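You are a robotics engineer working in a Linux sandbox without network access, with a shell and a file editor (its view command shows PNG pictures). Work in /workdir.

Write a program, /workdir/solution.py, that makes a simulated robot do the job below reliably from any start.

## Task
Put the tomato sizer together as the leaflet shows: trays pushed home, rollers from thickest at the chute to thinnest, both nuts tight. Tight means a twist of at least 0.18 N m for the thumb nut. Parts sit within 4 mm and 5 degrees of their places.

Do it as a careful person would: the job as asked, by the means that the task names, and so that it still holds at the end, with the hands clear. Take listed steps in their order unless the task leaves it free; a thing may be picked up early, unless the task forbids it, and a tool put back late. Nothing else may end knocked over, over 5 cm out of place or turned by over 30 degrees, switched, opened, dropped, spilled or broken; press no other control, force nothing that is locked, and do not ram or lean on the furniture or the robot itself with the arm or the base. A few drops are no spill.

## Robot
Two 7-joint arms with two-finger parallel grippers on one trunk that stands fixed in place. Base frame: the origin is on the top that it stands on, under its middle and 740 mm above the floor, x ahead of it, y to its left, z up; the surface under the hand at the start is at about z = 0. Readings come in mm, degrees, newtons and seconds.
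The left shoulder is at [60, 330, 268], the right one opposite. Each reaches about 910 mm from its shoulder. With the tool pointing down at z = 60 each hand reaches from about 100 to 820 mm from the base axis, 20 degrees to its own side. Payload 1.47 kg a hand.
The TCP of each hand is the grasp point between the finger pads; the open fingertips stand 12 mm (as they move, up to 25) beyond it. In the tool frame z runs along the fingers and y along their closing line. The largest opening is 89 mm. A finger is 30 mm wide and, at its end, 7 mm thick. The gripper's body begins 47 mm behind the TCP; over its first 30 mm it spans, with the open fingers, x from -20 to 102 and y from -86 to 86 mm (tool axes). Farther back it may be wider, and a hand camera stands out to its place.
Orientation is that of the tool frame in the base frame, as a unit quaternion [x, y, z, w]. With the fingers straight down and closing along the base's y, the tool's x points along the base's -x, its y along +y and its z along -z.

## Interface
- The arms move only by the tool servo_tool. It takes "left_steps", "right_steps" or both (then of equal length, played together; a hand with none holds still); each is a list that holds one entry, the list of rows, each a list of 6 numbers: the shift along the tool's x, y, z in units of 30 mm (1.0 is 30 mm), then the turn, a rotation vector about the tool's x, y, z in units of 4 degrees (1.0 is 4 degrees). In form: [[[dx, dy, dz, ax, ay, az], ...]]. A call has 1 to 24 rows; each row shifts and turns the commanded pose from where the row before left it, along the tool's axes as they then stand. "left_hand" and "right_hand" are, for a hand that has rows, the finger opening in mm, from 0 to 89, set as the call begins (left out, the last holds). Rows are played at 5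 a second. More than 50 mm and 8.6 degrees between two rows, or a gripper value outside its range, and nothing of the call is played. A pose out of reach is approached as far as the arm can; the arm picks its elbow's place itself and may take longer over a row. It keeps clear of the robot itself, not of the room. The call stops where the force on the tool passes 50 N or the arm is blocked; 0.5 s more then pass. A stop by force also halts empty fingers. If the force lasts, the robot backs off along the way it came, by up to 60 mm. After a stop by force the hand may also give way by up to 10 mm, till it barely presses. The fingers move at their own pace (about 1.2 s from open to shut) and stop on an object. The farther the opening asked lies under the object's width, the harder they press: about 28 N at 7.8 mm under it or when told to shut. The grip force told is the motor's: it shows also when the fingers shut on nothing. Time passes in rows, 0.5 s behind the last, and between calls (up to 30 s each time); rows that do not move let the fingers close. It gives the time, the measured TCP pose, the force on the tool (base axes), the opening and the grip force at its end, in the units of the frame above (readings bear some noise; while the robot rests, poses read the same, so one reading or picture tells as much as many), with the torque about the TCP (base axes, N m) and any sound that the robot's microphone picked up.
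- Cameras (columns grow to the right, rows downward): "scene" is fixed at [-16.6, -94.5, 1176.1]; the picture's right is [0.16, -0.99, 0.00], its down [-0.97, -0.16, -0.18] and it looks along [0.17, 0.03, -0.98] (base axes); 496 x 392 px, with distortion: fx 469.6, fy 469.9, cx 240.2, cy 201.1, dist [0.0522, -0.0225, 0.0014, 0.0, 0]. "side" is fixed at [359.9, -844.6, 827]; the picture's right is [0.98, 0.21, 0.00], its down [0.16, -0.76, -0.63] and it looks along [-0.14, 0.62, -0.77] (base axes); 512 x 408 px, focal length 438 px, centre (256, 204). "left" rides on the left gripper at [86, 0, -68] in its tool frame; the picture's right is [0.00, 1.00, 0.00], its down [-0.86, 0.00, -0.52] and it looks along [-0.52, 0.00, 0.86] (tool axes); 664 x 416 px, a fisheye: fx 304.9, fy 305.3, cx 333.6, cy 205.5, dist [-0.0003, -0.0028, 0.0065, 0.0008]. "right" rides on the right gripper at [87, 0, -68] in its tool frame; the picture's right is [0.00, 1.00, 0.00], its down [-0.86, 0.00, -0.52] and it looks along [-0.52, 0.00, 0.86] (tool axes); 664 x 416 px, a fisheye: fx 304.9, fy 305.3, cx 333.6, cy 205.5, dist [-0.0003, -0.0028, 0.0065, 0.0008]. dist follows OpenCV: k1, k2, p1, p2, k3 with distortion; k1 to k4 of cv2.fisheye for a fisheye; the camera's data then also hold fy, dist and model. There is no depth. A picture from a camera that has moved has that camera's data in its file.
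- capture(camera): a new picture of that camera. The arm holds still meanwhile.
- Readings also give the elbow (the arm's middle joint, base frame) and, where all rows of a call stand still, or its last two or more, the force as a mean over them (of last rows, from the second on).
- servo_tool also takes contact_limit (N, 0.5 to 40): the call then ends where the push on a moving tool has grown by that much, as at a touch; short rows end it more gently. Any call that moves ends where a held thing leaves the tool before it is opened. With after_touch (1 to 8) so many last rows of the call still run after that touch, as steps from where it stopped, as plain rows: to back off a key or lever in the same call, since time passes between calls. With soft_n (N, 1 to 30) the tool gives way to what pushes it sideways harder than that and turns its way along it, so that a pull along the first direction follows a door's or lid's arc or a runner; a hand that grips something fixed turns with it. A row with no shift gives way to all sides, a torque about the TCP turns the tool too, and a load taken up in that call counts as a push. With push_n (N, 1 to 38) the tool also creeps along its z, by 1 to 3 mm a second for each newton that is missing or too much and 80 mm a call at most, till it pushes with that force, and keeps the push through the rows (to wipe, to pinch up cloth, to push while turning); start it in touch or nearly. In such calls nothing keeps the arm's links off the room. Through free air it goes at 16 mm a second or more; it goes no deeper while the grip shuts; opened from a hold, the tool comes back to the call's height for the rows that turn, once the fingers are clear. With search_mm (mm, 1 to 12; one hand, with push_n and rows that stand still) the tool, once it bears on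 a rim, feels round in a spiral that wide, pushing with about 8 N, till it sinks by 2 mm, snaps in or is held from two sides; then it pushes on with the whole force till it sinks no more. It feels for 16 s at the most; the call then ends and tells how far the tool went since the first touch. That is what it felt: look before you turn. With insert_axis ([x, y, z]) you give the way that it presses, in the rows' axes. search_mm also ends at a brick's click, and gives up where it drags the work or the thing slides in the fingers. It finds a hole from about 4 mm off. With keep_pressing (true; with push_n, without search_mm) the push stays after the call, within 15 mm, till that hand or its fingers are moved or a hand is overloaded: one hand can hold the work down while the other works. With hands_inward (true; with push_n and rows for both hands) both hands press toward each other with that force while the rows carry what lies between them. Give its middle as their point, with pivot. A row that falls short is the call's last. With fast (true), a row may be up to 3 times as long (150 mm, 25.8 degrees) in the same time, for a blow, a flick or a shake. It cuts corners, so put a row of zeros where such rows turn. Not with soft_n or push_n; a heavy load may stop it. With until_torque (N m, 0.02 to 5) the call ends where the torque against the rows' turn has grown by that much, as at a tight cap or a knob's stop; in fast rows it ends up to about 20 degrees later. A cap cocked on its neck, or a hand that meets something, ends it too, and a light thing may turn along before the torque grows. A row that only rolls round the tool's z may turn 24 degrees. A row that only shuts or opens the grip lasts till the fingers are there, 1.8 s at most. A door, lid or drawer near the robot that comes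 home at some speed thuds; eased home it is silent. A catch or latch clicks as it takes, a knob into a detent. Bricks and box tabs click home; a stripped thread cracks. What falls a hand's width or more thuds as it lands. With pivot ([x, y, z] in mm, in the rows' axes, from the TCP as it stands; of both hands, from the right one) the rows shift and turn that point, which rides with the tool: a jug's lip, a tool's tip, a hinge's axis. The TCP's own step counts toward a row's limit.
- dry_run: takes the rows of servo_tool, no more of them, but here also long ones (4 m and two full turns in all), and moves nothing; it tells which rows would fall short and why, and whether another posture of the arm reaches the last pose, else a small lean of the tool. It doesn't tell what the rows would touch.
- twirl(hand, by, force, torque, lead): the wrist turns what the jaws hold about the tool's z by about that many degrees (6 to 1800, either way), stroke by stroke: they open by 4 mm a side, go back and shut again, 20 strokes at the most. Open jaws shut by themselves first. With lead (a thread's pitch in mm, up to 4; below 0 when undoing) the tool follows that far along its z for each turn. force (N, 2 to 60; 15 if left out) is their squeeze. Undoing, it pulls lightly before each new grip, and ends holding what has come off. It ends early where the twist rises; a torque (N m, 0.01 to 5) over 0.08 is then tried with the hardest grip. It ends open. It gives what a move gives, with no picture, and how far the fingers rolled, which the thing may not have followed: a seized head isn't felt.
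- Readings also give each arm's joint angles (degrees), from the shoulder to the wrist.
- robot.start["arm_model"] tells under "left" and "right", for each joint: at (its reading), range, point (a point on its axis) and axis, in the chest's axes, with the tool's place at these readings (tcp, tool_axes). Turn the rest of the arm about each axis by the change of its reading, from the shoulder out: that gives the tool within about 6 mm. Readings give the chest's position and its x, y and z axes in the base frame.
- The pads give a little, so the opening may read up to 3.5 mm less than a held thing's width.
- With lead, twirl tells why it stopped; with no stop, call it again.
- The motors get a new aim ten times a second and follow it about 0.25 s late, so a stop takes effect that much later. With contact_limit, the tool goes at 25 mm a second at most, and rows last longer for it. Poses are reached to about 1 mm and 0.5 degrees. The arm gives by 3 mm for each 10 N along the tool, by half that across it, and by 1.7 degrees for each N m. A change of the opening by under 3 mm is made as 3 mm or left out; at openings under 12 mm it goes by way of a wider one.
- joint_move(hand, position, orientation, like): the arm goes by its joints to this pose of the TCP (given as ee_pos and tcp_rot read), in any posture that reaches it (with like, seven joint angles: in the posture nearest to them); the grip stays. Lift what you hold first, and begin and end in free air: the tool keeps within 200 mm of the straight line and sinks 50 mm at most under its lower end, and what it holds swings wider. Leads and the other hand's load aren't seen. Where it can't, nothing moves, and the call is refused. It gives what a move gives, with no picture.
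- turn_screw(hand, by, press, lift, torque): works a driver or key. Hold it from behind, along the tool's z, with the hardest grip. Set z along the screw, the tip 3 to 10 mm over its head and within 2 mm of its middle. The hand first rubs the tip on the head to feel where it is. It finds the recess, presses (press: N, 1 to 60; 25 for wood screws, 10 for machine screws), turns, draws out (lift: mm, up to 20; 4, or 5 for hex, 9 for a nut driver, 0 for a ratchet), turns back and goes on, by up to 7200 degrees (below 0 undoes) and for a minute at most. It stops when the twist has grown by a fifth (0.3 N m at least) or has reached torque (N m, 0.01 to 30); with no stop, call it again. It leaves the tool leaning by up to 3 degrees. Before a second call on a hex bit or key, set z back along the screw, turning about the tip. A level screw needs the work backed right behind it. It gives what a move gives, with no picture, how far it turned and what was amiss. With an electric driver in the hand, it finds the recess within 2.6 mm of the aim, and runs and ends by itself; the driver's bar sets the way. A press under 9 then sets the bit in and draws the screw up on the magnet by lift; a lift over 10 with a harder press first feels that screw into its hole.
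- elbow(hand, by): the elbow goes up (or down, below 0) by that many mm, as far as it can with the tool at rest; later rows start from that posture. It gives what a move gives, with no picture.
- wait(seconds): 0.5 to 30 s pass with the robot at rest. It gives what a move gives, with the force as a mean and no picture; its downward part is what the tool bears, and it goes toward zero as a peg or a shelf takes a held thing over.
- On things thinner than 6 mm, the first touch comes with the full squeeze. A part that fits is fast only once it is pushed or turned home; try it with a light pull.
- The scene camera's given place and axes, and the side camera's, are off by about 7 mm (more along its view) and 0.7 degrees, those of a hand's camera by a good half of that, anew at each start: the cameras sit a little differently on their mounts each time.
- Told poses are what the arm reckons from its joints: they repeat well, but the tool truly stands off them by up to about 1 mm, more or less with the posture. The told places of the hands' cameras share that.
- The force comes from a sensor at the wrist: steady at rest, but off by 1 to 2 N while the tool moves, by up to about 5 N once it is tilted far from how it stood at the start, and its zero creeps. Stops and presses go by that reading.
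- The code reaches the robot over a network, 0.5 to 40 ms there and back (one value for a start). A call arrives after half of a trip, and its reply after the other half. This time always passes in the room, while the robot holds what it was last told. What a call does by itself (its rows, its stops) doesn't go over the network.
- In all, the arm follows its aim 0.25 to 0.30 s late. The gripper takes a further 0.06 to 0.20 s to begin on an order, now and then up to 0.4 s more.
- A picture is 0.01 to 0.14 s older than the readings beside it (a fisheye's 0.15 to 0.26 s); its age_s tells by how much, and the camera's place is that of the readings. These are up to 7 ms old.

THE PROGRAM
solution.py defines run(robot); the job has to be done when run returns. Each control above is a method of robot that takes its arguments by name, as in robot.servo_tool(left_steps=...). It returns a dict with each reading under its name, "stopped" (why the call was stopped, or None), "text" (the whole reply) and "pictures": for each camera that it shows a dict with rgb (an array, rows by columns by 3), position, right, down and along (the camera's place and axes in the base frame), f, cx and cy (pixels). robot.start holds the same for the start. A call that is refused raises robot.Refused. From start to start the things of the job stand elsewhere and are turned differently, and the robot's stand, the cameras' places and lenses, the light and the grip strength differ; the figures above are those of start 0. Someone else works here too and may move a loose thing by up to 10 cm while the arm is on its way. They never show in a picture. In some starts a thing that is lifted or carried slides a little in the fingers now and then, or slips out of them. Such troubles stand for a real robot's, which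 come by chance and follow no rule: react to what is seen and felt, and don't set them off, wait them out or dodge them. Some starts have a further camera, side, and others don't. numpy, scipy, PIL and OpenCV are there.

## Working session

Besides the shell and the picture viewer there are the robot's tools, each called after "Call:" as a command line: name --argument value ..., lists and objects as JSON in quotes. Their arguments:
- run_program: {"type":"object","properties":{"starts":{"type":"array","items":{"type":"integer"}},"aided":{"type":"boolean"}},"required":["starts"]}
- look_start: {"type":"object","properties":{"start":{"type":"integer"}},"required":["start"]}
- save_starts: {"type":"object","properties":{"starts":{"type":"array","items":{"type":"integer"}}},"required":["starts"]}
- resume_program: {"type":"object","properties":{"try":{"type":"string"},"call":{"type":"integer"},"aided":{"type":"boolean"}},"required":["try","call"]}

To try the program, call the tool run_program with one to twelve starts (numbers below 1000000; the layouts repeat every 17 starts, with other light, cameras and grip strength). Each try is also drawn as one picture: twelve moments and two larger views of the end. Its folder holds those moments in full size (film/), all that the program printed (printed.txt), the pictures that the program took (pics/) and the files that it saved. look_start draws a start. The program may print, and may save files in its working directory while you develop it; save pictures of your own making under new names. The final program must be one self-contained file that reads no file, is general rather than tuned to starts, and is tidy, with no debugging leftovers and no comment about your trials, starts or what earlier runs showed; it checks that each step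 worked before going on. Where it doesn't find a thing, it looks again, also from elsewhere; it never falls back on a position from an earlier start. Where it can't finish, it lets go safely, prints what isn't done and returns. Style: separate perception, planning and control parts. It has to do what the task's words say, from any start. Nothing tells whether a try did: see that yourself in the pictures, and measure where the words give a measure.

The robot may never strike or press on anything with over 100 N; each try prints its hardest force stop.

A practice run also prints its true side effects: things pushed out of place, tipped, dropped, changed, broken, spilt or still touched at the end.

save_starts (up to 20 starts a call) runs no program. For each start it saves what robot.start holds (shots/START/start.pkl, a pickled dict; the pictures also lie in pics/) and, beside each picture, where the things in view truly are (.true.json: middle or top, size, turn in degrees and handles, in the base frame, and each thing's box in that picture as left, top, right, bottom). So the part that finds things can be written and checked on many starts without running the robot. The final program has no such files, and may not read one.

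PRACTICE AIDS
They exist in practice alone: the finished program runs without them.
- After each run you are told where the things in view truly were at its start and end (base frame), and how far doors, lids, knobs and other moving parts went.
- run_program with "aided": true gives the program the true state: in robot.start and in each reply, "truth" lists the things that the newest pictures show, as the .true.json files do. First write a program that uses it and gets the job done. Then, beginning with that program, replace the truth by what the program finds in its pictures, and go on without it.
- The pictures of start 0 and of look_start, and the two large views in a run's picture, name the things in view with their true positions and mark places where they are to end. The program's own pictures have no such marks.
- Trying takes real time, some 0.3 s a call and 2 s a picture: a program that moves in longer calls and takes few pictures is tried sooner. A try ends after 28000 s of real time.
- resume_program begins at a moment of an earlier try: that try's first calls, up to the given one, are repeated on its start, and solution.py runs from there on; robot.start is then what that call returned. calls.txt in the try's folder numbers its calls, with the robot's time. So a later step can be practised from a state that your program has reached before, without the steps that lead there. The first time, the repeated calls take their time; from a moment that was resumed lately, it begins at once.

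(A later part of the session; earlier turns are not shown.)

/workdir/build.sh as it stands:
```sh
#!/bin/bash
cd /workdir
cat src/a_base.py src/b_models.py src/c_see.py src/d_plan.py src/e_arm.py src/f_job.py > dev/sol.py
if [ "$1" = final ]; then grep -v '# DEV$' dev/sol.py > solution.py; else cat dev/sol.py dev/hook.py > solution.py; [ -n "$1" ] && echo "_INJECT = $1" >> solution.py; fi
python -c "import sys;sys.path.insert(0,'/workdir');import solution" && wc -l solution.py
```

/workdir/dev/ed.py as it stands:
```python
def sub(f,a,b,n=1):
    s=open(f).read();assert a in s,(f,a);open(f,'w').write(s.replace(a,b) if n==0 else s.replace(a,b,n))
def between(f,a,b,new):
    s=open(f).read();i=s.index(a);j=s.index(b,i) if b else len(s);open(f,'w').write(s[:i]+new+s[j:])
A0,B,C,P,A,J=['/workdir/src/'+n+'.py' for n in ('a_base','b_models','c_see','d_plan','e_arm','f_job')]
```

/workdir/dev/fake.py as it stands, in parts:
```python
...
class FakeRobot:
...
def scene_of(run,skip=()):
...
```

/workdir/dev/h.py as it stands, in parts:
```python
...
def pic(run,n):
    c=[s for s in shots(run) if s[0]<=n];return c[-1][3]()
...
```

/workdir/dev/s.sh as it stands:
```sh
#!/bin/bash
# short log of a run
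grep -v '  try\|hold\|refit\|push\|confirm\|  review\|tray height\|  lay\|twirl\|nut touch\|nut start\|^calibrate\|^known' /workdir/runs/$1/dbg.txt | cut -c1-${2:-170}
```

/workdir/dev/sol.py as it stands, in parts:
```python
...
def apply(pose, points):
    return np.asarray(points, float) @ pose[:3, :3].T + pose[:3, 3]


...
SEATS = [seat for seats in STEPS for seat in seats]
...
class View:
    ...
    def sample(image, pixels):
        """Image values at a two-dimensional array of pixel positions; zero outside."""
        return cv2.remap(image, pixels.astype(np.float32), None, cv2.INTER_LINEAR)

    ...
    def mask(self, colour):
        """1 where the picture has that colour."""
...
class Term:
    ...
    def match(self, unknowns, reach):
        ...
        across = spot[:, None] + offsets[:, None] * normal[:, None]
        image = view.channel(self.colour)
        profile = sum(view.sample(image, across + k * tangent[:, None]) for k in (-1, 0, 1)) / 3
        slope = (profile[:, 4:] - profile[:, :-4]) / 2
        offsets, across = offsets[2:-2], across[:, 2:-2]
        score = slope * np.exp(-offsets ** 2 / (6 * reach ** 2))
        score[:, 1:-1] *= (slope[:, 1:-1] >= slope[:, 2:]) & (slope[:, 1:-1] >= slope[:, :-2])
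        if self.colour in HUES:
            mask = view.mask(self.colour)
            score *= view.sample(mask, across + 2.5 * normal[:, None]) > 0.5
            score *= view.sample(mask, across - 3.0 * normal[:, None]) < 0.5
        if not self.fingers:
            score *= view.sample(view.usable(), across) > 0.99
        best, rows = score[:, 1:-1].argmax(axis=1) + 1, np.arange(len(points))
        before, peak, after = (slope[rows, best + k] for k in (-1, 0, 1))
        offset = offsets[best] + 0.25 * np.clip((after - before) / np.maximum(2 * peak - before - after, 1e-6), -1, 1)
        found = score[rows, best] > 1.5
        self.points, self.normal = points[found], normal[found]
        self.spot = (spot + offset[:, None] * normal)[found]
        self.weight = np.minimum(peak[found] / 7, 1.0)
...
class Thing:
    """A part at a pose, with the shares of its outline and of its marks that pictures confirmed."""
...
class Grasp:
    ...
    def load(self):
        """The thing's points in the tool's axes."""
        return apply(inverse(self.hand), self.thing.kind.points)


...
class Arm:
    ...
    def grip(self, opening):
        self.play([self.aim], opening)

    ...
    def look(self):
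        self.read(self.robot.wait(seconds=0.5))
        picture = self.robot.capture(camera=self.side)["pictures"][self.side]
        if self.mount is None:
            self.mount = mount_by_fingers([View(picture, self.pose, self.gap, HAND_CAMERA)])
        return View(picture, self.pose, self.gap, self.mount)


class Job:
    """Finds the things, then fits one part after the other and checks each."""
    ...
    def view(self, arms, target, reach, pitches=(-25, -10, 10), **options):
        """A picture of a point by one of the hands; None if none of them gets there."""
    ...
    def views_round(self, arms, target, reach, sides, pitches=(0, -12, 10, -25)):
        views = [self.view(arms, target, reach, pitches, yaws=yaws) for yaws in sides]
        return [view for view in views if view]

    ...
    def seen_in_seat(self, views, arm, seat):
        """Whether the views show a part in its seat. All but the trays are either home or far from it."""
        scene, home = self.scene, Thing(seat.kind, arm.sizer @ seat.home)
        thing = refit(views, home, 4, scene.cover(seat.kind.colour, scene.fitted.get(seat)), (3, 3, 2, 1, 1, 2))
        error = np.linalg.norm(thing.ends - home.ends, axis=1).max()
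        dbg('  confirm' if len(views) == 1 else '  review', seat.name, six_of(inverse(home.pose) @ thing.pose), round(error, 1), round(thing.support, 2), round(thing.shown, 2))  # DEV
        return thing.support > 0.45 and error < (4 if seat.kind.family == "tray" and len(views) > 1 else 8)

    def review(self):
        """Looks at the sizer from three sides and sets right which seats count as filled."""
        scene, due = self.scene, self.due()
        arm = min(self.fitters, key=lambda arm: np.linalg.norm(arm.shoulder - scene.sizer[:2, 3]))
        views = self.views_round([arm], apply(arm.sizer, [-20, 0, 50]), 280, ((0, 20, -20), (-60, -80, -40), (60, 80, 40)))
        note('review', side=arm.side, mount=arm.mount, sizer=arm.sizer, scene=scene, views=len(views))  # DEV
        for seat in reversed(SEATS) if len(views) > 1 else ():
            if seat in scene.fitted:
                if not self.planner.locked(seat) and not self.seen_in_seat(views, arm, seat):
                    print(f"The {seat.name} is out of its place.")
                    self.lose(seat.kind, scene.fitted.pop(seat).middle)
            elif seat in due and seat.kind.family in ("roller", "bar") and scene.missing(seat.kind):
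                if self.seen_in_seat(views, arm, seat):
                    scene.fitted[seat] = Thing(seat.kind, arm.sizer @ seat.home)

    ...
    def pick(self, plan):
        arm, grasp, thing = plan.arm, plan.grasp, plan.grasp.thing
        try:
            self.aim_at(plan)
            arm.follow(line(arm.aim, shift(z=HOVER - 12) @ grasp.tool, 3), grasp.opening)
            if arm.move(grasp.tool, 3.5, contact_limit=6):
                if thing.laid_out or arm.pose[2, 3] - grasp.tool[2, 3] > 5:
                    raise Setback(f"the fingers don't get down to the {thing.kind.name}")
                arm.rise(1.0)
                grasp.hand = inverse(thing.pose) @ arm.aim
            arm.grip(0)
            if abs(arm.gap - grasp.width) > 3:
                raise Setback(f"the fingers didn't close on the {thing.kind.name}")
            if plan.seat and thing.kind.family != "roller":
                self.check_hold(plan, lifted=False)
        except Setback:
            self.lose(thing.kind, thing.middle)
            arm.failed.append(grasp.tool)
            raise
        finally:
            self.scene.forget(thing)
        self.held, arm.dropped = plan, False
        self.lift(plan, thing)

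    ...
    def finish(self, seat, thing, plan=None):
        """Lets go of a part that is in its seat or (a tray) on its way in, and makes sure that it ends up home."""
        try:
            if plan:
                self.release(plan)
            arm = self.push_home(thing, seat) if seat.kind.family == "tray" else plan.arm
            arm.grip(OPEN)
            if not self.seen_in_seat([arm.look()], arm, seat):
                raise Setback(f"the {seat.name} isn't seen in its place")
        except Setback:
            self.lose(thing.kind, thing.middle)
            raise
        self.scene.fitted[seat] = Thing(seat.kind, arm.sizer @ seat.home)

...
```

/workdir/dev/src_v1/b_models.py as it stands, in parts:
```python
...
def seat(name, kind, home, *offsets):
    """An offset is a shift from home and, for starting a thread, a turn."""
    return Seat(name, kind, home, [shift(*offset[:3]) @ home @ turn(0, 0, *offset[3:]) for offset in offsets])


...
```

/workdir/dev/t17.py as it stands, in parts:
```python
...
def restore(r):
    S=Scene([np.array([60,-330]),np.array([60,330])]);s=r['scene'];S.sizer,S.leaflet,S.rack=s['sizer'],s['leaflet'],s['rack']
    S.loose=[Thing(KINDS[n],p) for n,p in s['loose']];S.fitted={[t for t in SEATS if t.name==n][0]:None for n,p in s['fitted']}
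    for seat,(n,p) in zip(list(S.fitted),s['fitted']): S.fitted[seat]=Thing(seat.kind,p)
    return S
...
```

View /workdir/v/m1.png

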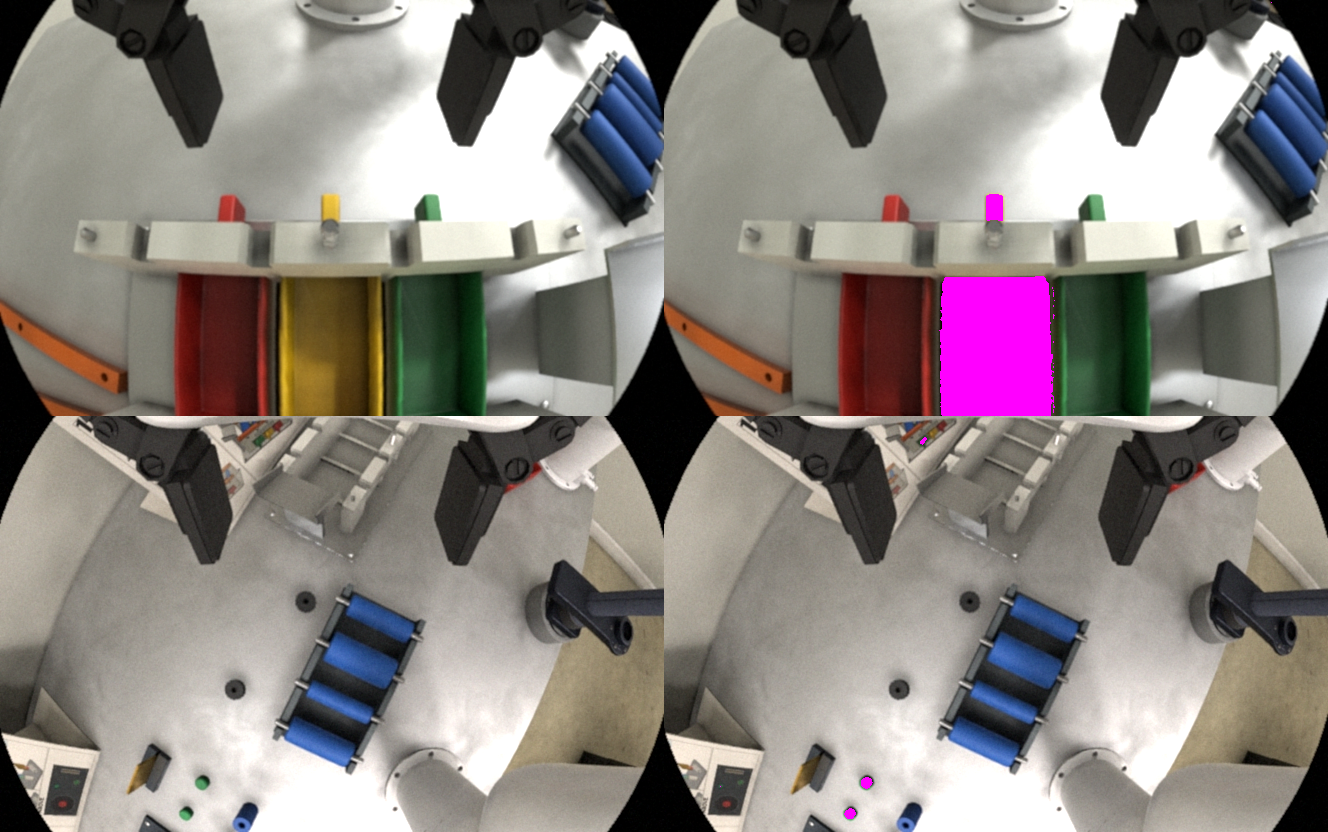

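```bash
cd /workdir && grep -h "confirm.*bar\|confirm.*roller" runs/027_*/dbg.txt | awk '$(NF-3)>3.5' | cut -c1-150; grep -n "fell short" -B6 runs/027_start38/dbg.txt | cut -c1-170; python dev/h.py calls 027_start38 198 204 | cut -c1-420; sed -n 1,40p dev/t5.py
```

```text
  confirm back keeper bar [-3.5  0.2  1.4  0.  -1.9  0.2] 6.7 0.95 0.93 #265
  confirm front keeper bar [-3.9  1.2  1.2 -0.  -1.5 -0.2] 6.1 0.99 0.91 #291
  confirm thin roller [ 2.6 -0.1  2.2 -0.2 -0.4 -0. ] 3.6 0.98 1.0 #242
  confirm thick roller [ 3.8  0.   1.3  0.1 -0.6  0.2] 4.2 0.97 1.0 #203
  confirm thin roller [ 3.2 -0.5  1.6  0.  -0.5 -0.1] 3.8 0.97 1.0 #223
  confirm back keeper bar [ 2.4  0.1  2.1  0.  -0.3  0.2] 3.7 0.99 0.9 #269
  confirm front keeper bar [ 2.  -0.3  2.6  0.  -0.1 -0.3] 3.6 0.94 0.9 #292
  confirm thin roller [ 2.8 -0.1  2.2  0.  -0.4 -0.2] 3.8 0.91 1.0 #307
  confirm back keeper bar [-4.   0.1  1.4 -0.  -1.7  0.2] 6.7 0.99 0.9 #388
  confirm front keeper bar [ 3.1  0.4  2.7 -0.  -0.1 -0. ] 4.3 0.97 0.87 #352
  confirm back keeper bar [ 2.3 -0.5  2.4  0.1 -0.1 -0.1] 3.6 1.0 0.87 #263
  confirm back keeper bar [-4.1  0.4  1.6  0.  -2.1  0.2] 7.5 0.98 0.92 #325
  confirm back keeper bar [ 2.3 -0.2  2.8  0.1 -0.1  0.2] 3.7 0.97 0.87 #272
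  confirm front keeper bar [ 2.8 -0.7  2.9  0.  -0.3  0.1] 4.6 0.97 0.87 #297
  confirm thick roller [ 3.2  0.3  2.1 -0.  -0.6 -0.1] 4.1 0.97 1.0 #198
  confirm thin roller [ 2.8  0.5  2.7  0.2 -0.3 -0.1] 4.1 0.92 1.0 #218
  confirm thick roller [ 2.4  0.1  2.4  0.  -0.5  0.1] 3.7 0.94 1.0 #180
  confirm front keeper bar [-3.   0.3  3.7 -0.   0.4 -0.1] 5.3 0.94 0.88 #267
65-  try right red tray [ 211.   -0.   37. -217.   -0.  -10.] [212.  30.  53. -24.  -0. -10.] 68.0 True False #186
66-  try right red tray [ 195.    3.   36. -221.   -0.  -20.] [239.  32.  52. -38.   0. -20.] 68.0 True False #187
67-  try right red tray [188.   5.  36. -43.  -0.  20.] [ 247.   30.   52. -216.    0.   20.] 68.0 True True #188
68-PLAN red tray right 298.5 #190
69-  refit red tray [ 0.4  0.1 -0.   0.   0.  -0. ] 1.0 1.0 #192
70-  hold [ 0.2 -0.  -0.2  0.  -0.  -0.1] 1.0 0.74 #197
71:Trying again: the right arm didn't get through: it fell short. #202
198 servo_tool 5 {'contact_limit': 12} 309.6 [247.3, -312.7, 56.0] [-0.1, 0.7, -1.9] 50.0 [-119   82   97  164  -62   87  -98] []
199 servo_tool 4 {} 310.9 [246.8, -312.8, 105.4] [0.0, 0.0, -1.3] 50.0 [-118   84  109  162  -51   92  -97] []
200 servo_tool 24 {} 316.6 [311.9, -207.6, 169.5] [0.8, 0.7, -1.2] 50.0 [-130   60  152  173  -38   48   34] []
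201 servo_tool 9 {} 318.7 [273.8, -205.8, 97.3] [0.1, 0.5, -0.3] 50.0 [-128   50  158  181  -49   41   77] ["right hand out of reach, approached as far as the arm can: row 8 (row 8: the arm would meet the robot's body; short by 6.0 mm and 0.0 degrees)"]
202 servo_tool 5 {'contact_limit': 12} 320.2 [273.7, -206.3, 116.6] [0.4, 0.5, -0.7] 50.0 [-122   57  154  179  -49   50   77] []
203 servo_tool 4 {} 321.6 [274.6, -205.9, 166.9] [0.6, 0.4, -0.7] 50.0 [-113   66  154  173  -46   66   77] []
from t import *
cal=pickle.load(open('dev/cal.pkl','rb'))
def truthpose(t):
    c=np.array(t['centre'],float)
    if 'tray' in t['name']: return shift(*c[:2])@turn(z=t['yaw']+90)@shift(14)
    if 'roller' in t['name']: return shift(*c)@turn(z=t['yaw']+90)
    return shift(*c[:2])@turn(z=t['yaw'])
if __name__=='__main__':
  E={};scenes={}
  for run in G:
    vs=views(run,('survey','leaflet'));false=[];t0=time.time();allt={}
    S=Scene([(60,-330),(60,330)]);S.sizer=cal[run]['F']
    for v in vs:
        remount(v,cal[run].get(v.side+'2',cal[run][v.side]))
        for t in v.truth: allt[t['name'],tuple(np.round(t['centre'],-1))]=t
        if v.tag=='leaflet': S.leaflet=find_leaflet(v,S.sizer)
    for v in vs: S.notice(v)
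    ok=[]
    for th in S.loose:
        c=[t for t in allt.values() if (th.kind.name==t['name'] or th.kind.family=='tray'==t['name'][-4:]) and distance(truthpose(t),th.pose)<12]
        if c:
            e=six_of(inverse(truthpose(c[0]))@th.pose);e[5]=wrap(six_of(th.pose)[5]-six_of(truthpose(c[0]))[5],{'tray':360,'nut':1e-3}.get(th.kind.family,180))
            E.setdefault(th.kind.family,[]).append(e);ok.append(f'{th.kind.name.split()[0]} {th.support:.2f}')
        else: false.append((th.kind.name,(th.pose[:3,3]-cal[run]['F'][:3,3]).round().tolist(),round(th.support,2)))
    print(run,len(ok),round(time.time()-t0,1),*ok,'FALSE',false)
  for k,e in E.items(): e=np.array(e);print(k,e.mean(0),e.std(0),abs(e).max(0))
```

```bash
cd /workdir && python dev/t5.py > /tmp/t5_before.txt 2>&1; tail -4 /tmp/t5_before.txt; cd dev && cat > e13.py <<'E'
from ed import *
sub(C,'''            mask = view.mask(self.colour)
            score *= view.sample(mask, across + 2.5 * normal[:, None]) > 0.5
            score *= view.sample(mask, across - 3.0 * normal[:, None]) < 0.5
''','''            mask, inside, outside = view.mask(self.colour), across + 2.5 * normal[:, None], across - 3.0 * normal[:, None]
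            score *= view.sample(mask, inside) > 0.5
            score *= (view.sample(mask, outside) < 0.5) | (view.sample(image, outside) < 0.25 * view.sample(image, inside))
''')
sub(J,'''    def review(self):
        """Looks at the sizer from three sides and sets right which seats count as filled."""
        scene, due = self.scene, self.due()
        arm = min(self.fitters, key=lambda arm: np.linalg.norm(arm.shoulder - scene.sizer[:2, 3]))
        views = self.views_round([arm], apply(arm.sizer, [-20, 0, 50]), 280, ((0, 20, -20), (-60, -80, -40), (60, 80, 40)))
''','''    def overview(self, arm):
        """Pictures of the sizer from three sides."""
        return self.views_round([arm], apply(arm.sizer, [-20, 0, 50]), 280, ((0, 20, -20), (-60, -80, -40), (60, 80, 40)))

    def review(self):
        """Looks at the sizer and sets right which seats count as filled."""
        scene, due = self.scene, self.due()
        arm = min(self.fitters, key=lambda arm: np.linalg.norm(arm.shoulder - scene.sizer[:2, 3]))
        views = self.overview(arm)
''')
sub(J,'''            if not self.seen_in_seat([arm.look()], arm, seat):
''','''            if not self.seen_in_seat([arm.look()], arm, seat) and not self.seen_in_seat(self.overview(arm), arm, seat):
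''')
sub(J,'''        scene, home = self.scene, Thing(seat.kind, arm.sizer @ seat.home)
''','''        scene, home = self.scene, Thing(seat.kind, arm.sizer @ seat.home)
        if not views:
            return False
''')
sub(J,'''            arm.failed.append(grasp.tool)
            raise
''','''            arm.failed.append(grasp.tool)
            arm.grip(max(arm.gap, grasp.opening))
            raise
''')
E
python e13.py && cd .. && ./build.sh && python dev/t5.py > /tmp/t5_after.txt 2>&1; tail -4 /tmp/t5_after.txt; awk '{print $2}' /tmp/t5_before.txt | head -40 | tr '\n' ' '; echo; awk '{print $2}' /tmp/t5_after.txt | head -40| tr '\n' ' '; grep -v "FALSE \[\]" /tmp/t5_after.txt | cut -c1-300
cd dev; cat > t22.py <<'E'
from fake import *
from t17 import restore
run=sys.argv[1];L=load(run);job=scene_of(run) if 0 else Job(FakeRobot(L[0][2]))
r=[r for n,kw,r in L if n=='note' and kw=='review'][0];job.scene=restore(r);arm=job.arms[0];arm.sizer=r['sizer']
for n in sys.argv[2:]: job.seen_in_seat([pic(run,int(n))],arm,SEATS[1])
E
python t22.py 027_start35 148 191 234 277
```

```text
tray [ 0.13  0.02  0.    0.    0.   -0.05] [0.93 0.75 0.   0.   0.   0.32] [2.15 2.05 0.   0.   0.   0.66]
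bar [-0.04 -0.4   0.    0.    0.   -0.11] [0.53 0.78 0.   0.   0.   0.29] [1.29 1.9  0.   0.   0.   0.59]
nut [0.13 0.03 0.   0.   0.   0.  ] [0.75 0.68 0.   0.   0.   0.  ] [1.48 1.32 0.   0.   0.   0.  ]
roller [ 0.09  0.01  0.    0.    0.   -0.08] [0.89 0.6  0.   0.   0.   0.38] [2.12 1.15 0.   0.   0.   1.2 ]
2275 solution.py
tray [ 0.14  0.02  0.    0.    0.   -0.05] [0.93 0.75 0.   0.   0.   0.32] [2.15 2.05 0.   0.   0.   0.67]
bar [-0.04 -0.4   0.    0.    0.   -0.11] [0.53 0.78 0.   0.   0.   0.29] [1.29 1.9  0.   0.   0.   0.59]
nut [0.13 0.03 0.   0.   0.   0.  ] [0.75 0.68 0.   0.   0.   0.  ] [1.48 1.32 0.   0.   0.   0.  ]
roller [ 0.06 -0.01  0.    0.    0.   -0.08] [0.93 0.6  0.   0.   0.   0.36] [2.11 1.16 0.   0.   0.   0.87]
11 11 11 11 10 10 11 11 11 11 11 [ [-0.04 [0.13 [ 
11 11 11 11 10 10 11 11 11 11 11 [ [-0.04 [0.13 [ tray [ 0.14  0.02  0.    0.    0.   -0.05] [0.93 0.75 0.   0.   0.   0.32] [2.15 2.05 0.   0.   0.   0.67]
bar [-0.04 -0.4   0.    0.    0.   -0.11] [0.53 0.78 0.   0.   0.   0.29] [1.29 1.9  0.   0.   0.   0.59]
nut [0.13 0.03 0.   0.   0.   0.  ] [0.75 0.68 0.   0.   0.   0.  ] [1.48 1.32 0.   0.   0.   0.  ]
roller [ 0.06 -0.01  0.    0.    0.   -0.08] [0.93 0.6  0.   0.   0.   0.36] [2.11 1.16 0.   0.   0.   0.87]
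  confirm yellow tray [ 0.76  0.87  2.16 -0.03 -0.11  0.03] 2.5 1.0 0.67
  confirm yellow tray [ 0.69  0.46  2.09 -0.03  0.06  0.08] 2.3 0.98 0.69
  confirm yellow tray [ 0.67  0.58  2.17 -0.04  0.09  0.05] 2.4 0.98 0.7
  confirm yellow tray [ 0.77  0.52  1.81  0.01 -0.11 -0.  ] 2.1 1.0 0.69
```

```bash
cd /workdir && ./build.sh '{"count":{"nut":2,"roller":2,"bar":2,"tray":2},"span":[0.05,0.55],"p":0.7,"seed":1}'
```

```text
2276 solution.py
```

Call:
run_program --starts '[0,3,6,10,12,15]' --aided true

```text
start 0: the program ran to its end; ended at 2592 s after 1198 calls; force stops 0; side effects: sizer rail was dropped, not set down; sizer green was dropped, not set down; sizer rail was dropped, not set down; sizer thick was dropped, not set down; picture: runs/028_start0/film.png
truly, at the start (base frame, mm): catch tray middle [262.0, -387.0, 17.0], turned -93.0 degrees; catch tray middle [179.0, -525.0, 17.0], turned -21.0 degrees; catch tray middle [118.0, -190.0, 17.0], turned 42.0 degrees; thickest roller middle [286.0, 252.0, 30.0], turned -117.0 degrees; thick roller middle [338.0, 355.0, 30.0], turned -117.0 degrees; thin roller middle [259.0, 200.0, 30.0], turned -117.0 degrees; thinnest roller middle [312.0, 304.0, 30.0], turned -117.0 degrees; keeper bar middle [366.0, -418.0, 6.0], turned -92.0 degrees; keeper bar middle [420.0, -410.0, 6.0], turned -89.0 degrees; thumb nut middle [395.0, 95.0, 9.0], turned 100.0 degrees; thumb nut middle [475.0, 181.0, 9.0], turned 122.0 degrees; leaflet middle [579.0, -105.0, 133.0], turned -90.0 degrees; roller rack middle [299.0, 277.0, 17.0], turned -117.0 degrees
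truly, at the end (base frame, mm): catch tray middle [327.0, -48.0, 21.0], turned -90.0 degrees; catch tray middle [327.0, -105.0, 21.0], turned -90.0 degrees; catch tray middle [327.0, -163.0, 21.0], turned -90.0 degrees; thickest roller middle [351.0, -21.0, 70.0], turned -90.0 degrees; thick roller middle [350.0, -77.0, 70.0], turned 90.0 degrees; thin roller middle [350.0, -134.0, 70.0], turned -90.0 degrees; thinnest roller middle [349.0, -190.0, 70.0], turned -90.0 degrees; keeper bar middle [402.0, -105.0, 84.0], turned 90.0 degrees; keeper bar middle [298.0, -105.0, 84.0], turned 90.0 degrees; thumb nut middle [402.0, -105.0, 99.0], turned 13.0 degrees; thumb nut middle [298.0, -105.0, 99.0], turned -52.0 degrees; guide roller middle [215.0, 510.0, 25.0], turned -90.0 degrees; guide roller middle [215.0, 440.0, 25.0], turned -90.0 degrees; retaining cap middle [295.0, 510.0, 8.0], turned -90.0 degrees; retaining cap middle [295.0, 440.0, 8.0], turned -90.0 degrees; peel plate middle [375.0, 475.0, 36.0], turned -90.0 degrees
Trying again: dropped on purpose.
Trying again: dropped on purpose.
Trying again: dropped on purpose.
Trying again: dropped on purpose.
Trying again: dropped on purpose.
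Trying again: dropped on purpose.
Trying again: the fingers didn't close on the keeper bar.
Trying again: dropped on purpose.
Trying again: no hand can take the thumb nut.
Trying again: there is no room to take the thumb nut.
Trying again: there is no room to take the thumb nut.
Trying again: the part slipped out of the left hand.
Trying again: the fingers didn't close on the thumb nut.
Trying again: dropped on purpose.
Trying again: the fingers didn't close on the thumb nut.
The sizer is put together.

start 3: the program ran to its end; ended at 4021 s after 1318 calls; force stops 0; side effects: none; picture: runs/028_start3/film.png
truly, at the start (base frame, mm): catch tray middle [343.0, -479.0, 17.0], turned -14.0 degrees; catch tray middle [80.0, -499.0, 17.0], turned -105.0 degrees; catch tray middle [198.0, -207.0, 17.0], turned 23.0 degrees; thickest roller middle [226.0, 166.0, 30.0], turned -127.0 degrees; thick roller middle [296.0, 259.0, 30.0], turned -127.0 degrees; thin roller middle [192.0, 119.0, 30.0], turned -127.0 degrees; thinnest roller middle [261.0, 212.0, 30.0], turned -127.0 degrees; keeper bar middle [420.0, -462.0, 6.0], turned -91.0 degrees; keeper bar middle [475.0, -492.0, 6.0], turned -90.0 degrees; thumb nut middle [473.0, 47.0, 9.0], turned 103.0 degrees; thumb nut middle [495.0, 176.0, 9.0], turned -45.0 degrees; leaflet middle [610.0, -175.0, 133.0], turned -90.0 degrees; roller rack middle [243.0, 189.0, 17.0], turned -127.0 degrees
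truly, at the end (base frame, mm): catch tray middle [377.0, -97.0, 21.0], turned -90.0 degrees; catch tray middle [106.0, -594.0, 17.0], turned -90.0 degrees; catch tray middle [285.0, -150.0, 19.0], turned 12.0 degrees; thickest roller middle [226.0, 166.0, 30.0], turned -127.0 degrees; thick roller middle [296.0, 259.0, 30.0], turned -127.0 degrees; thin roller middle [192.0, 119.0, 30.0], turned -127.0 degrees; thinnest roller middle [261.0, 212.0, 30.0], turned -127.0 degrees; keeper bar middle [420.0, -462.0, 6.0], turned -91.0 degrees; keeper bar middle [475.0, -492.0, 6.0], turned -90.0 degrees; thumb nut middle [473.0, 47.0, 9.0], turned 103.0 degrees; thumb nut middle [495.0, 176.0, 9.0], turned -45.0 degrees; guide roller middle [265.0, 460.0, 25.0], turned -90.0 degrees; guide roller middle [265.0, 390.0, 25.0], turned -90.0 degrees; retaining cap middle [345.0, 460.0, 8.0], turned -90.0 degrees
Trying again: dropped on purpose.
Trying again: the part slipped out of the right hand.
Trying again: the part slipped out of the right hand.
Giving up: it takes too many tries.
Not done: yellow tray, red tray, thickest roller, thick roller, thin roller, thinnest roller, back keeper bar, front keeper bar, back thumb nut, front

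start 6: the program ran to its end; ended at 844 s after 474 calls; force stops 0; side effects: none; picture: runs/028_start6/film.png
truly, at the start (base frame, mm): catch tray middle [256.0, -358.0, 17.0], turned -69.0 degrees; catch tray middle [343.0, -504.0, 17.0], turned 10.0 degrees; catch tray middle [161.0, -108.0, 17.0], turned -135.0 degrees; thickest roller middle [280.0, 209.0, 30.0], turned -74.0 degrees; thick roller middle [248.0, 320.0, 30.0], turned -74.0 degrees; thin roller middle [296.0, 153.0, 30.0], turned -74.0 degrees; thinnest roller middle [264.0, 264.0, 30.0], turned -74.0 degrees; keeper bar middle [433.0, -405.0, 6.0], turned -83.0 degrees; keeper bar middle [492.0, -313.0, 6.0], turned -95.0 degrees; thumb nut middle [429.0, 163.0, 9.0], turned 133.0 degrees; thumb nut middle [395.0, 342.0, 9.0], turned 36.0 degrees; roller rack middle [272.0, 236.0, 17.0], turned -74.0 degrees; leaflet middle [629.0, -55.0, 133.0], turned -90.0 degrees
truly, at the end (base frame, mm): catch tray middle [377.0, 4.0, 21.0], turned -90.0 degrees; catch tray middle [377.0, -55.0, 21.0], turned -90.0 degrees; catch tray middle [377.0, -113.0, 21.0], turned -90.0 degrees; thickest roller middle [364.0, 128.0, 22.0], turned 121.0 degrees; thick roller middle [247.0, 321.0, 30.0], turned -74.0 degrees; thin roller middle [296.0, 153.0, 30.0], turned 106.0 degrees; thinnest roller middle [263.0, 265.0, 30.0], turned -74.0 degrees; keeper bar middle [433.0, -405.0, 6.0], turned -83.0 degrees; keeper bar middle [492.0, -313.0, 6.0], turned -95.0 degrees; thumb nut middle [448.0, 166.0, 9.0], turned 110.0 degrees; thumb nut middle [395.0, 342.0, 9.0], turned 36.0 degrees; guide roller middle [265.0, 560.0, 25.0], turned -90.0 degrees; guide roller middle [265.0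, 490.0, 25.0], turned -90.0 degrees; retaining cap middle [345.0, 560.0, 8.0], turned -90.0 degrees; retaining cap middle [345.0, 490.0, 8.0], turned -90.0 degrees; peel plate middle [425.0, 525.0, 36.0], turned -90.0 degrees
Trying again: dropped on purpose.
Trying again: dropped on purpose.
Trying again: the fingers don't get down to the green tray.
Trying again: dropped on purpose.
Trying again: no hand can take the thickest roller.
Trying again: no hand can take the thickest roller.
Trying again: no hand can take the thickest roller.
Trying again: no hand can take the thickest roller.
Trying again: no hand can take the thickest roller.
Trying again: no hand can take the thickest roller.
Trying again: no hand can take the thickest roller.
Trying again: no hand can take the thickest roller.
Giving up: no hand can take the thickest roller.
Not done: thickest roller, thick roller, thin roller, thinnest roller, back keeper bar, front keeper bar, back thumb nut, front thumb nut.

start 10: the program ran to its end; ended at 1817 s after 1018 calls; force stops 0; side effects: sizer rail was dropped, not set down; sizer thick was dropped, not set down; sizer rail was dropped, not set down; picture: runs/028_start10/film.png
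truly, at the start (base frame, mm): catch tray middle [354.0, -751.0, 17.0], turned 93.0 degrees; catch tray middle [192.0, -828.0, 17.0], turned -62.0 degrees; catch tray middle [192.0, -560.0, 17.0], turned -73.0 degrees; thickest roller middle [210.0, -159.0, 30.0], turned -77.0 degrees; thick roller middle [185.0, -46.0, 30.0], turned -77.0 degrees; thin roller middle [223.0, -216.0, 30.0], turned -77.0 degrees; thinnest roller middle [198.0, -103.0, 30.0], turned -77.0 degrees; keeper bar middle [501.0, -768.0, 6.0], turned -89.0 degrees; keeper bar middle [460.0, -761.0, 6.0], turned -88.0 degrees; thumb nut middle [467.0, -205.0, 9.0], turned -90.0 degrees; thumb nut middle [511.0, -132.0, 9.0], turned -165.0 degrees; peel plate middle [425.0, 125.0, 36.0], turned -90.0 degrees; retaining cap middle [345.0, 90.0, 8.0], turned -90.0 degrees; plate stand middle [425.0, 125.0, 8.0], turned -90.0 degrees; guide roller middle [265.0, 90.0, 25.0], turned -90.0 degrees; roller rack middle [204.0, -132.0, 17.0], turned -77.0 degrees
truly, at the end (base frame, mm): 
Trying again: the part slipped out of the right hand.
Trying again: the fingers don't get down to the green tray.
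Trying again: the part slipped out of the right hand.
Trying again: dropped on purpose.
Trying again: the part slipped out of the right hand.
Trying again: dropped on purpose.
Trying again: dropped on purpose.
Trying again: dropped on purpose.
Trying again: dropped on purpose.
Trying again: the part slipped out of the right hand.
Trying again: the fingers didn't close on the thumb nut.
Trying again: the fingers didn't close on the thumb nut.
Trying again: the fingers didn't close on the thumb nut.
Trying again: the fingers didn't close on the thumb nut.
Trying again: the fingers didn't close on the thumb nut.
Trying again: the fingers didn't close on the thumb nut.
Trying again: the fingers didn't close on the thumb nut.
Trying again: the fingers didn't close on the thumb nut.
Giving up: the fingers didn't close on the thumb nut.
Not done: front thumb nut.

start 12: the program ran to its end; ended at 627 s after 360 calls; force stops 0; side effects: none; picture: runs/028_start12/film.png
truly, at the start (base frame, mm): catch tray middle [116.0, -714.0, 17.0], turned -162.0 degrees; catch tray middle [342.0, -869.0, 17.0], turned -139.0 degrees; catch tray middle [252.0, -640.0, 17.0], turned 91.0 degrees; thickest roller middle [259.0, -147.0, 30.0], turned -55.0 degrees; thick roller middle [193.0, -52.0, 30.0], turned -55.0 degrees; thin roller middle [292.0, -194.0, 30.0], turned -55.0 degrees; thinnest roller middle [226.0, -99.0, 30.0], turned -55.0 degrees; keeper bar middle [569.0, -777.0, 6.0], turned 111.0 degrees; keeper bar middle [463.0, -767.0, 6.0], turned -76.0 degrees; thumb nut middle [412.0, -209.0, 9.0], turned -140.0 degrees; thumb nut middle [568.0, -112.0, 9.0], turned 41.0 degrees; guide roller middle [265.0, 90.0, 25.0], turned -90.0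 degrees; roller rack middle [243.0, -123.0, 17.0], turned -55.0 degrees; peel plate middle [425.0, 125.0, 36.0], turned -90.0 degrees; retaining cap middle [345.0, 90.0, 8.0], turned -90.0 degrees; guide roller middle [265.0, 160.0, 25.0], turned -90.0 degrees
truly, at the end (base frame, mm): catch tray middle [377.0, -398.0, 21.0], turned -90.0 degrees; catch tray middle [377.0, -455.0, 21.0], turned -90.0 degrees; catch tray middle [377.0, -513.0, 21.0], turned -90.0 degrees; thickest roller middle [401.0, -371.0, 70.0], turned -90.0 degrees; thick roller middle [-16.0, 240.0, 17.0], turned -62.0 degrees; thin roller middle [292.0, -194.0, 30.0], turned -55.0 degrees; thinnest roller middle [226.0, -99.0, 30.0], turned -55.0 degrees; keeper bar middle [569.0, -777.0, 6.0], turned 111.0 degrees; keeper bar middle [463.0, -767.0, 6.0], turned -76.0 degrees; thumb nut middle [412.0, -209.0, 9.0], turned -140.0 degrees; thumb nut middle [568.0, -112.0, 9.0], turned 41.0 degrees; basil label roll middle [275.0, 690.0, 23.0], turned -90.0 degrees; hub flange middle [280.0, 575.0, 25.0], turned -90.0 degrees; cover flange middle [420.0, 575.0, 9.0], turned -90.0 degrees
Trying again: dropped on purpose.
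Trying again: dropped on purpose.
Giving up: the thick roller is nowhere to be seen.
Not done: thick roller, thin roller, thinnest roller, back keeper bar, front keeper bar, back thumb nut, front thumb nut.

start 15: the program ran to its end; ended at 3314 s after 944 calls; force stops 0; side effects: none; picture: runs/028_start15/film.png
truly, at the start (base frame, mm): catch tray middle [247.0, -462.0, 17.0], turned -99.0 degrees; catch tray middle [281.0, -569.0, 17.0], turned -95.0 degrees; catch tray middle [218.0, -332.0, 17.0], turned -117.0 degrees; thickest roller middle [254.0, 141.0, 30.0], turned -60.0 degrees; thick roller middle [196.0, 242.0, 30.0], turned -60.0 degrees; thin roller middle [283.0, 91.0, 30.0], turned -60.0 degrees; thinnest roller middle [225.0, 192.0, 30.0], turned -60.0 degrees; keeper bar middle [444.0, -505.0, 6.0], turned -88.0 degrees; keeper bar middle [486.0, -289.0, 6.0], turned -90.0 degrees; thumb nut middle [448.0, 130.0, 9.0], turned 54.0 degrees; thumb nut middle [540.0, 132.0, 9.0], turned 142.0 degrees; roller rack middle [240.0, 166.0, 17.0], turned -60.0 degrees; leaflet middle [621.0, -172.0, 133.0], turned -92.0 degrees; retaining cap middle [345.0, 390.0, 8.0], turned -90.0 degrees; guide roller middle [265.0, 390.0, 25.0], turned -90.0 degrees
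truly, at the end (base frame, mm): catch tray middle [373.0, -108.0, 35.0], turned 90.0 degrees; catch tray middle [266.0, -555.0, 17.0], turned -90.0 degrees; catch tray middle [377.0, -213.0, 21.0], turned -90.0 degrees; thickest roller middle [254.0, 141.0, 30.0], turned -60.0 degrees; thick roller middle [196.0, 242.0, 30.0], turned -60.0 degrees; thin roller middle [283.0, 91.0, 30.0], turned -60.0 degrees; thinnest roller middle [225.0, 192.0, 30.0], turned -60.0 degrees; keeper bar middle [444.0, -505.0, 6.0], turned -88.0 degrees; keeper bar middle [486.0, -289.0, 6.0], turned -90.0 degrees; thumb nut middle [448.0, 130.0, 9.0], turned 54.0 degrees; thumb nut middle [540.0, 132.0, 9.0], turned 142.0 degrees; guide roller middle [265.0, 460.0, 25.0], turned -90.0 degrees; guide roller middle [265.0, 390.0, 25.0], turned -90.0 degrees; retaining cap middle [345.0, 460.0, 8.0], turned -90.0 degrees
Trying again: dropped on purpose.
Trying again: dropped on purpose.
Trying again: the green tray is caught on something.
Giving up: it takes too many tries.
Not done: green tray, yellow tray, thickest roller, thick roller, thin roller, thinnest roller, back keeper bar, front keeper bar, back thumb nut, fro
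```

```bash
cd /workdir && echo == 3; dev/s.sh 028_start3 150 | head -40; echo == 6; dev/s.sh 028_start6 150 | sed -n 12,34p; echo == 15;  dev/s.sh 028_start15 150 | head -42
```

```text
== 3
PLAN green tray right 115.8 #62
PLAN red tray right 176.3 #93
Trying again: dropped on purpose. #106
  LOST at [-120.4   -2.5  169.6] from [-207.9  -38.8   -0.4] #106
  untwist right [-72.9 -29.1  -1.6 129.2  -0.9  79.9   1.1] None #112
  TRUTH red tray [([-23, 58, 21], 0), ([-319, -344, 17], 0), ([-115, 5, 19], 5)] #114
lead red tray [ 279.5 -140.6    0. ] #129
  locate red tray 3 5135 [ 280.9 -137.2   22.8] [ 281.4 -136.2   18.5] 3 0.2 0.82 0.75 1.0 [(1.12, 3), (0.96, 0), (0.95, 177), (0.92, 3)] #144
PLAN aside right 287.5 #147
PLAN aside right 346.1 #161
PLAN aside right 397.7 #174
PLAN aside right 449.4 #187
PLAN aside right 500.8 #200
PLAN aside right 552.9 #213
PLAN aside right 604.7 #226
PLAN aside right 656.3 #239
PLAN aside right 707.7 #252
PLAN aside right 759.5 #265
PLAN aside right 811.2 #278
PLAN aside right 863.2 #291
PLAN aside right 915.5 #304
PLAN aside right 966.9 #317
PLAN aside right 1019.3 #330
PLAN aside right 1071.4 #343
PLAN aside right 1123.0 #356
PLAN aside right 1175.1 #369
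PLAN aside right 1227.6 #382
PLAN aside right 1279.0 #395
PLAN aside right 1330.4 #408
PLAN aside right 1382.0 #421
PLAN aside right 1434.4 #434
PLAN aside right 1486.6 #447
PLAN aside right 1538.3 #460
PLAN aside right 1589.1 #473
PLAN aside right 1640.7 #486
lead yellow tray [ 119.  -594.7    0. ] #497
  locate yellow tray 3 4813 [ 122.6 -582.5   19.1] [ 121.1 -582.1   17. ] 0 -0.0 0.96 0.8 1.0 [(1.36, 0), (1.13, 0), (0.9, 180), (0.8, 180)] #511
PLAN aside right 1713.1 #513
lead yellow tray [ 119.  -594.7    0. ] #524
  locate yellow tray 3 4794 [ 118.8 -594.7   19. ] [ 118.6 -594.    17. ] 0 -0.0 0.97 0.83 1.0 [(1.38, 0), (1.15, 0), (0.96, 180), (0.82, 180)] #539
== 6
lead yellow tray [ 356.2 -449.2    0. ] #133
  locate yellow tray 3 5057 [ 366.1 -444.3   20. ] [ 365.3 -444.4   17. ] 0 -0.0 0.94 0.92 1.0 [(1.39, 0), (1.18, 0), (0.73, 180), (0.65, 180)] #148
PLAN yellow tray right 257.5 #150
PLAN red tray right 322.6 #183
PLAN green tray right 375.6 #214
Trying again: the fingers don't get down to the green tray. #219
lead green tray [ 374.3 -230.2    0. ] #222
lead green tray [400.2 -55.2   0. ] #240
  locate green tray 3 1027 [ 350.6 -226.9   37.5] [ 351.2 -229.1   48.9] 144 0.9 0.32 0.5 1.0 [(0.52, 144)] #256
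lead green tray [ 271.9 -259.6    0. ] #270
  locate green tray 3 4374 [ 332.1 -255.4   19. ] [ 328.6 -253.5   17. ] 0 0.0 0.91 0.88 1.0 [(1.34, 0), (1.14, 0), (0.85, 180), (0.75, 180)] #285
PLAN green tray right 494.8 #287
PLAN thickest roller left 553.8 #320
Trying again: dropped on purpose. #330
  LOST at [-79.1 218.8 187.6] from [-119.8  264.    29.6] #330
  TRUTH thickest roller [([-36, 183, 22], 118)] #336
lead thickest roller [322.9 162.7   0. ] #336
  locate thickest roller 3 2731 [363.8 128.6  22.6] [363.8 127.9  21.5] 4 -1.4 0.9 0.5 1.0 [(1.1, 4), (1.03, 0)] #352
Trying again: no hand can take the thickest roller. #352
lead thickest roller [363.8 127.9   0. ] #355
  locate thickest roller 3 2956 [362.6 127.5  23. ] [363.4 127.6  22. ] 4 -1.1 0.85 0.5 1.0 [(1.05, 4), (0.97, 0)] #370
Trying again: no hand can take the thickest roller. #370
lead thickest roller [363.4 127.6   0. ] #373
== 15
PLAN green tray right 113.2 #61
Trying again: dropped on purpose. #74
  LOST at [ -52.7 -212.3  168.1] from [-138.9 -309.    -0.4] #74
  TRUTH green tray [([-38, -234, 17], 0), ([-119, -414, 17], 0), ([-182, -177, 17], 0)] #80
lead green tray [ 365.2 -371.8    0. ] #80
  locate green tray 3 4030 [ 377.5 -385.4   18.9] [ 376.1 -386.    17. ] 0 0.0 0.9 0.6 1.0 [(1.22, 0), (1.0, 179), (0.99, 0), (0.89, 180)] #95
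PLAN green tray right 166.6 #97
Trying again: dropped on purpose. #110
  LOST at [-49.5 -90.  170.6] from [ -24.  -230.5   -0.4] #110
  TRUTH green tray [([-21, 46, 35], 90), ([-119, -414, 17], 0), ([-182, -177, 17], 0)] #116
lead green tray [ 373.2 -241.5    0. ] #131
  locate green tray 3 3214 [ 379.1 -118.1   33.2] [ 371.9 -121.1   46. ] 170 17.7 0.62 0.5 1.0 [(0.82, 170), (0.79, 92), (0.75, 170), (0.72, 92)] #146
PLAN aside left 257.8 #150
Trying again: the green tray is caught on something. #159
lead green tray [ 371.5 -120.8    0. ] #179
  locate green tray 3 3757 [ 372.9 -119.6   38.3] [ 373.4 -121.8   37.1] 90 4.5 0.75 0.65 1.0 [(1.01, 90), (0.88, 90), (0.79, 170), (0.75, 170)] #194
PLAN red tray right 359.7 #196
PLAN aside right 440.3 #227
PLAN aside right 492.2 #240
PLAN aside right 543.9 #253
PLAN aside right 595.5 #266
PLAN aside right 647.0 #279
PLAN aside right 699.3 #292
PLAN aside right 751.2 #305
PLAN aside right 802.7 #318
PLAN aside right 854.6 #331
PLAN aside right 906.9 #344
PLAN aside right 958.6 #357
PLAN aside right 1010.1 #370
PLAN aside right 1061.8 #383
PLAN aside right 1113.7 #396
PLAN aside right 1165.3 #409
PLAN aside right 1217.4 #422
PLAN aside right 1269.1 #435
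PLAN aside right 1321.0 #448
PLAN aside right 1372.8 #461
PLAN aside right 1424.9 #474
PLAN aside right 1476.5 #487
PLAN aside right 1527.8 #500
PLAN aside right 1579.9 #513
PLAN aside right 1631.6 #526
PLAN aside right 1683.1 #539
```

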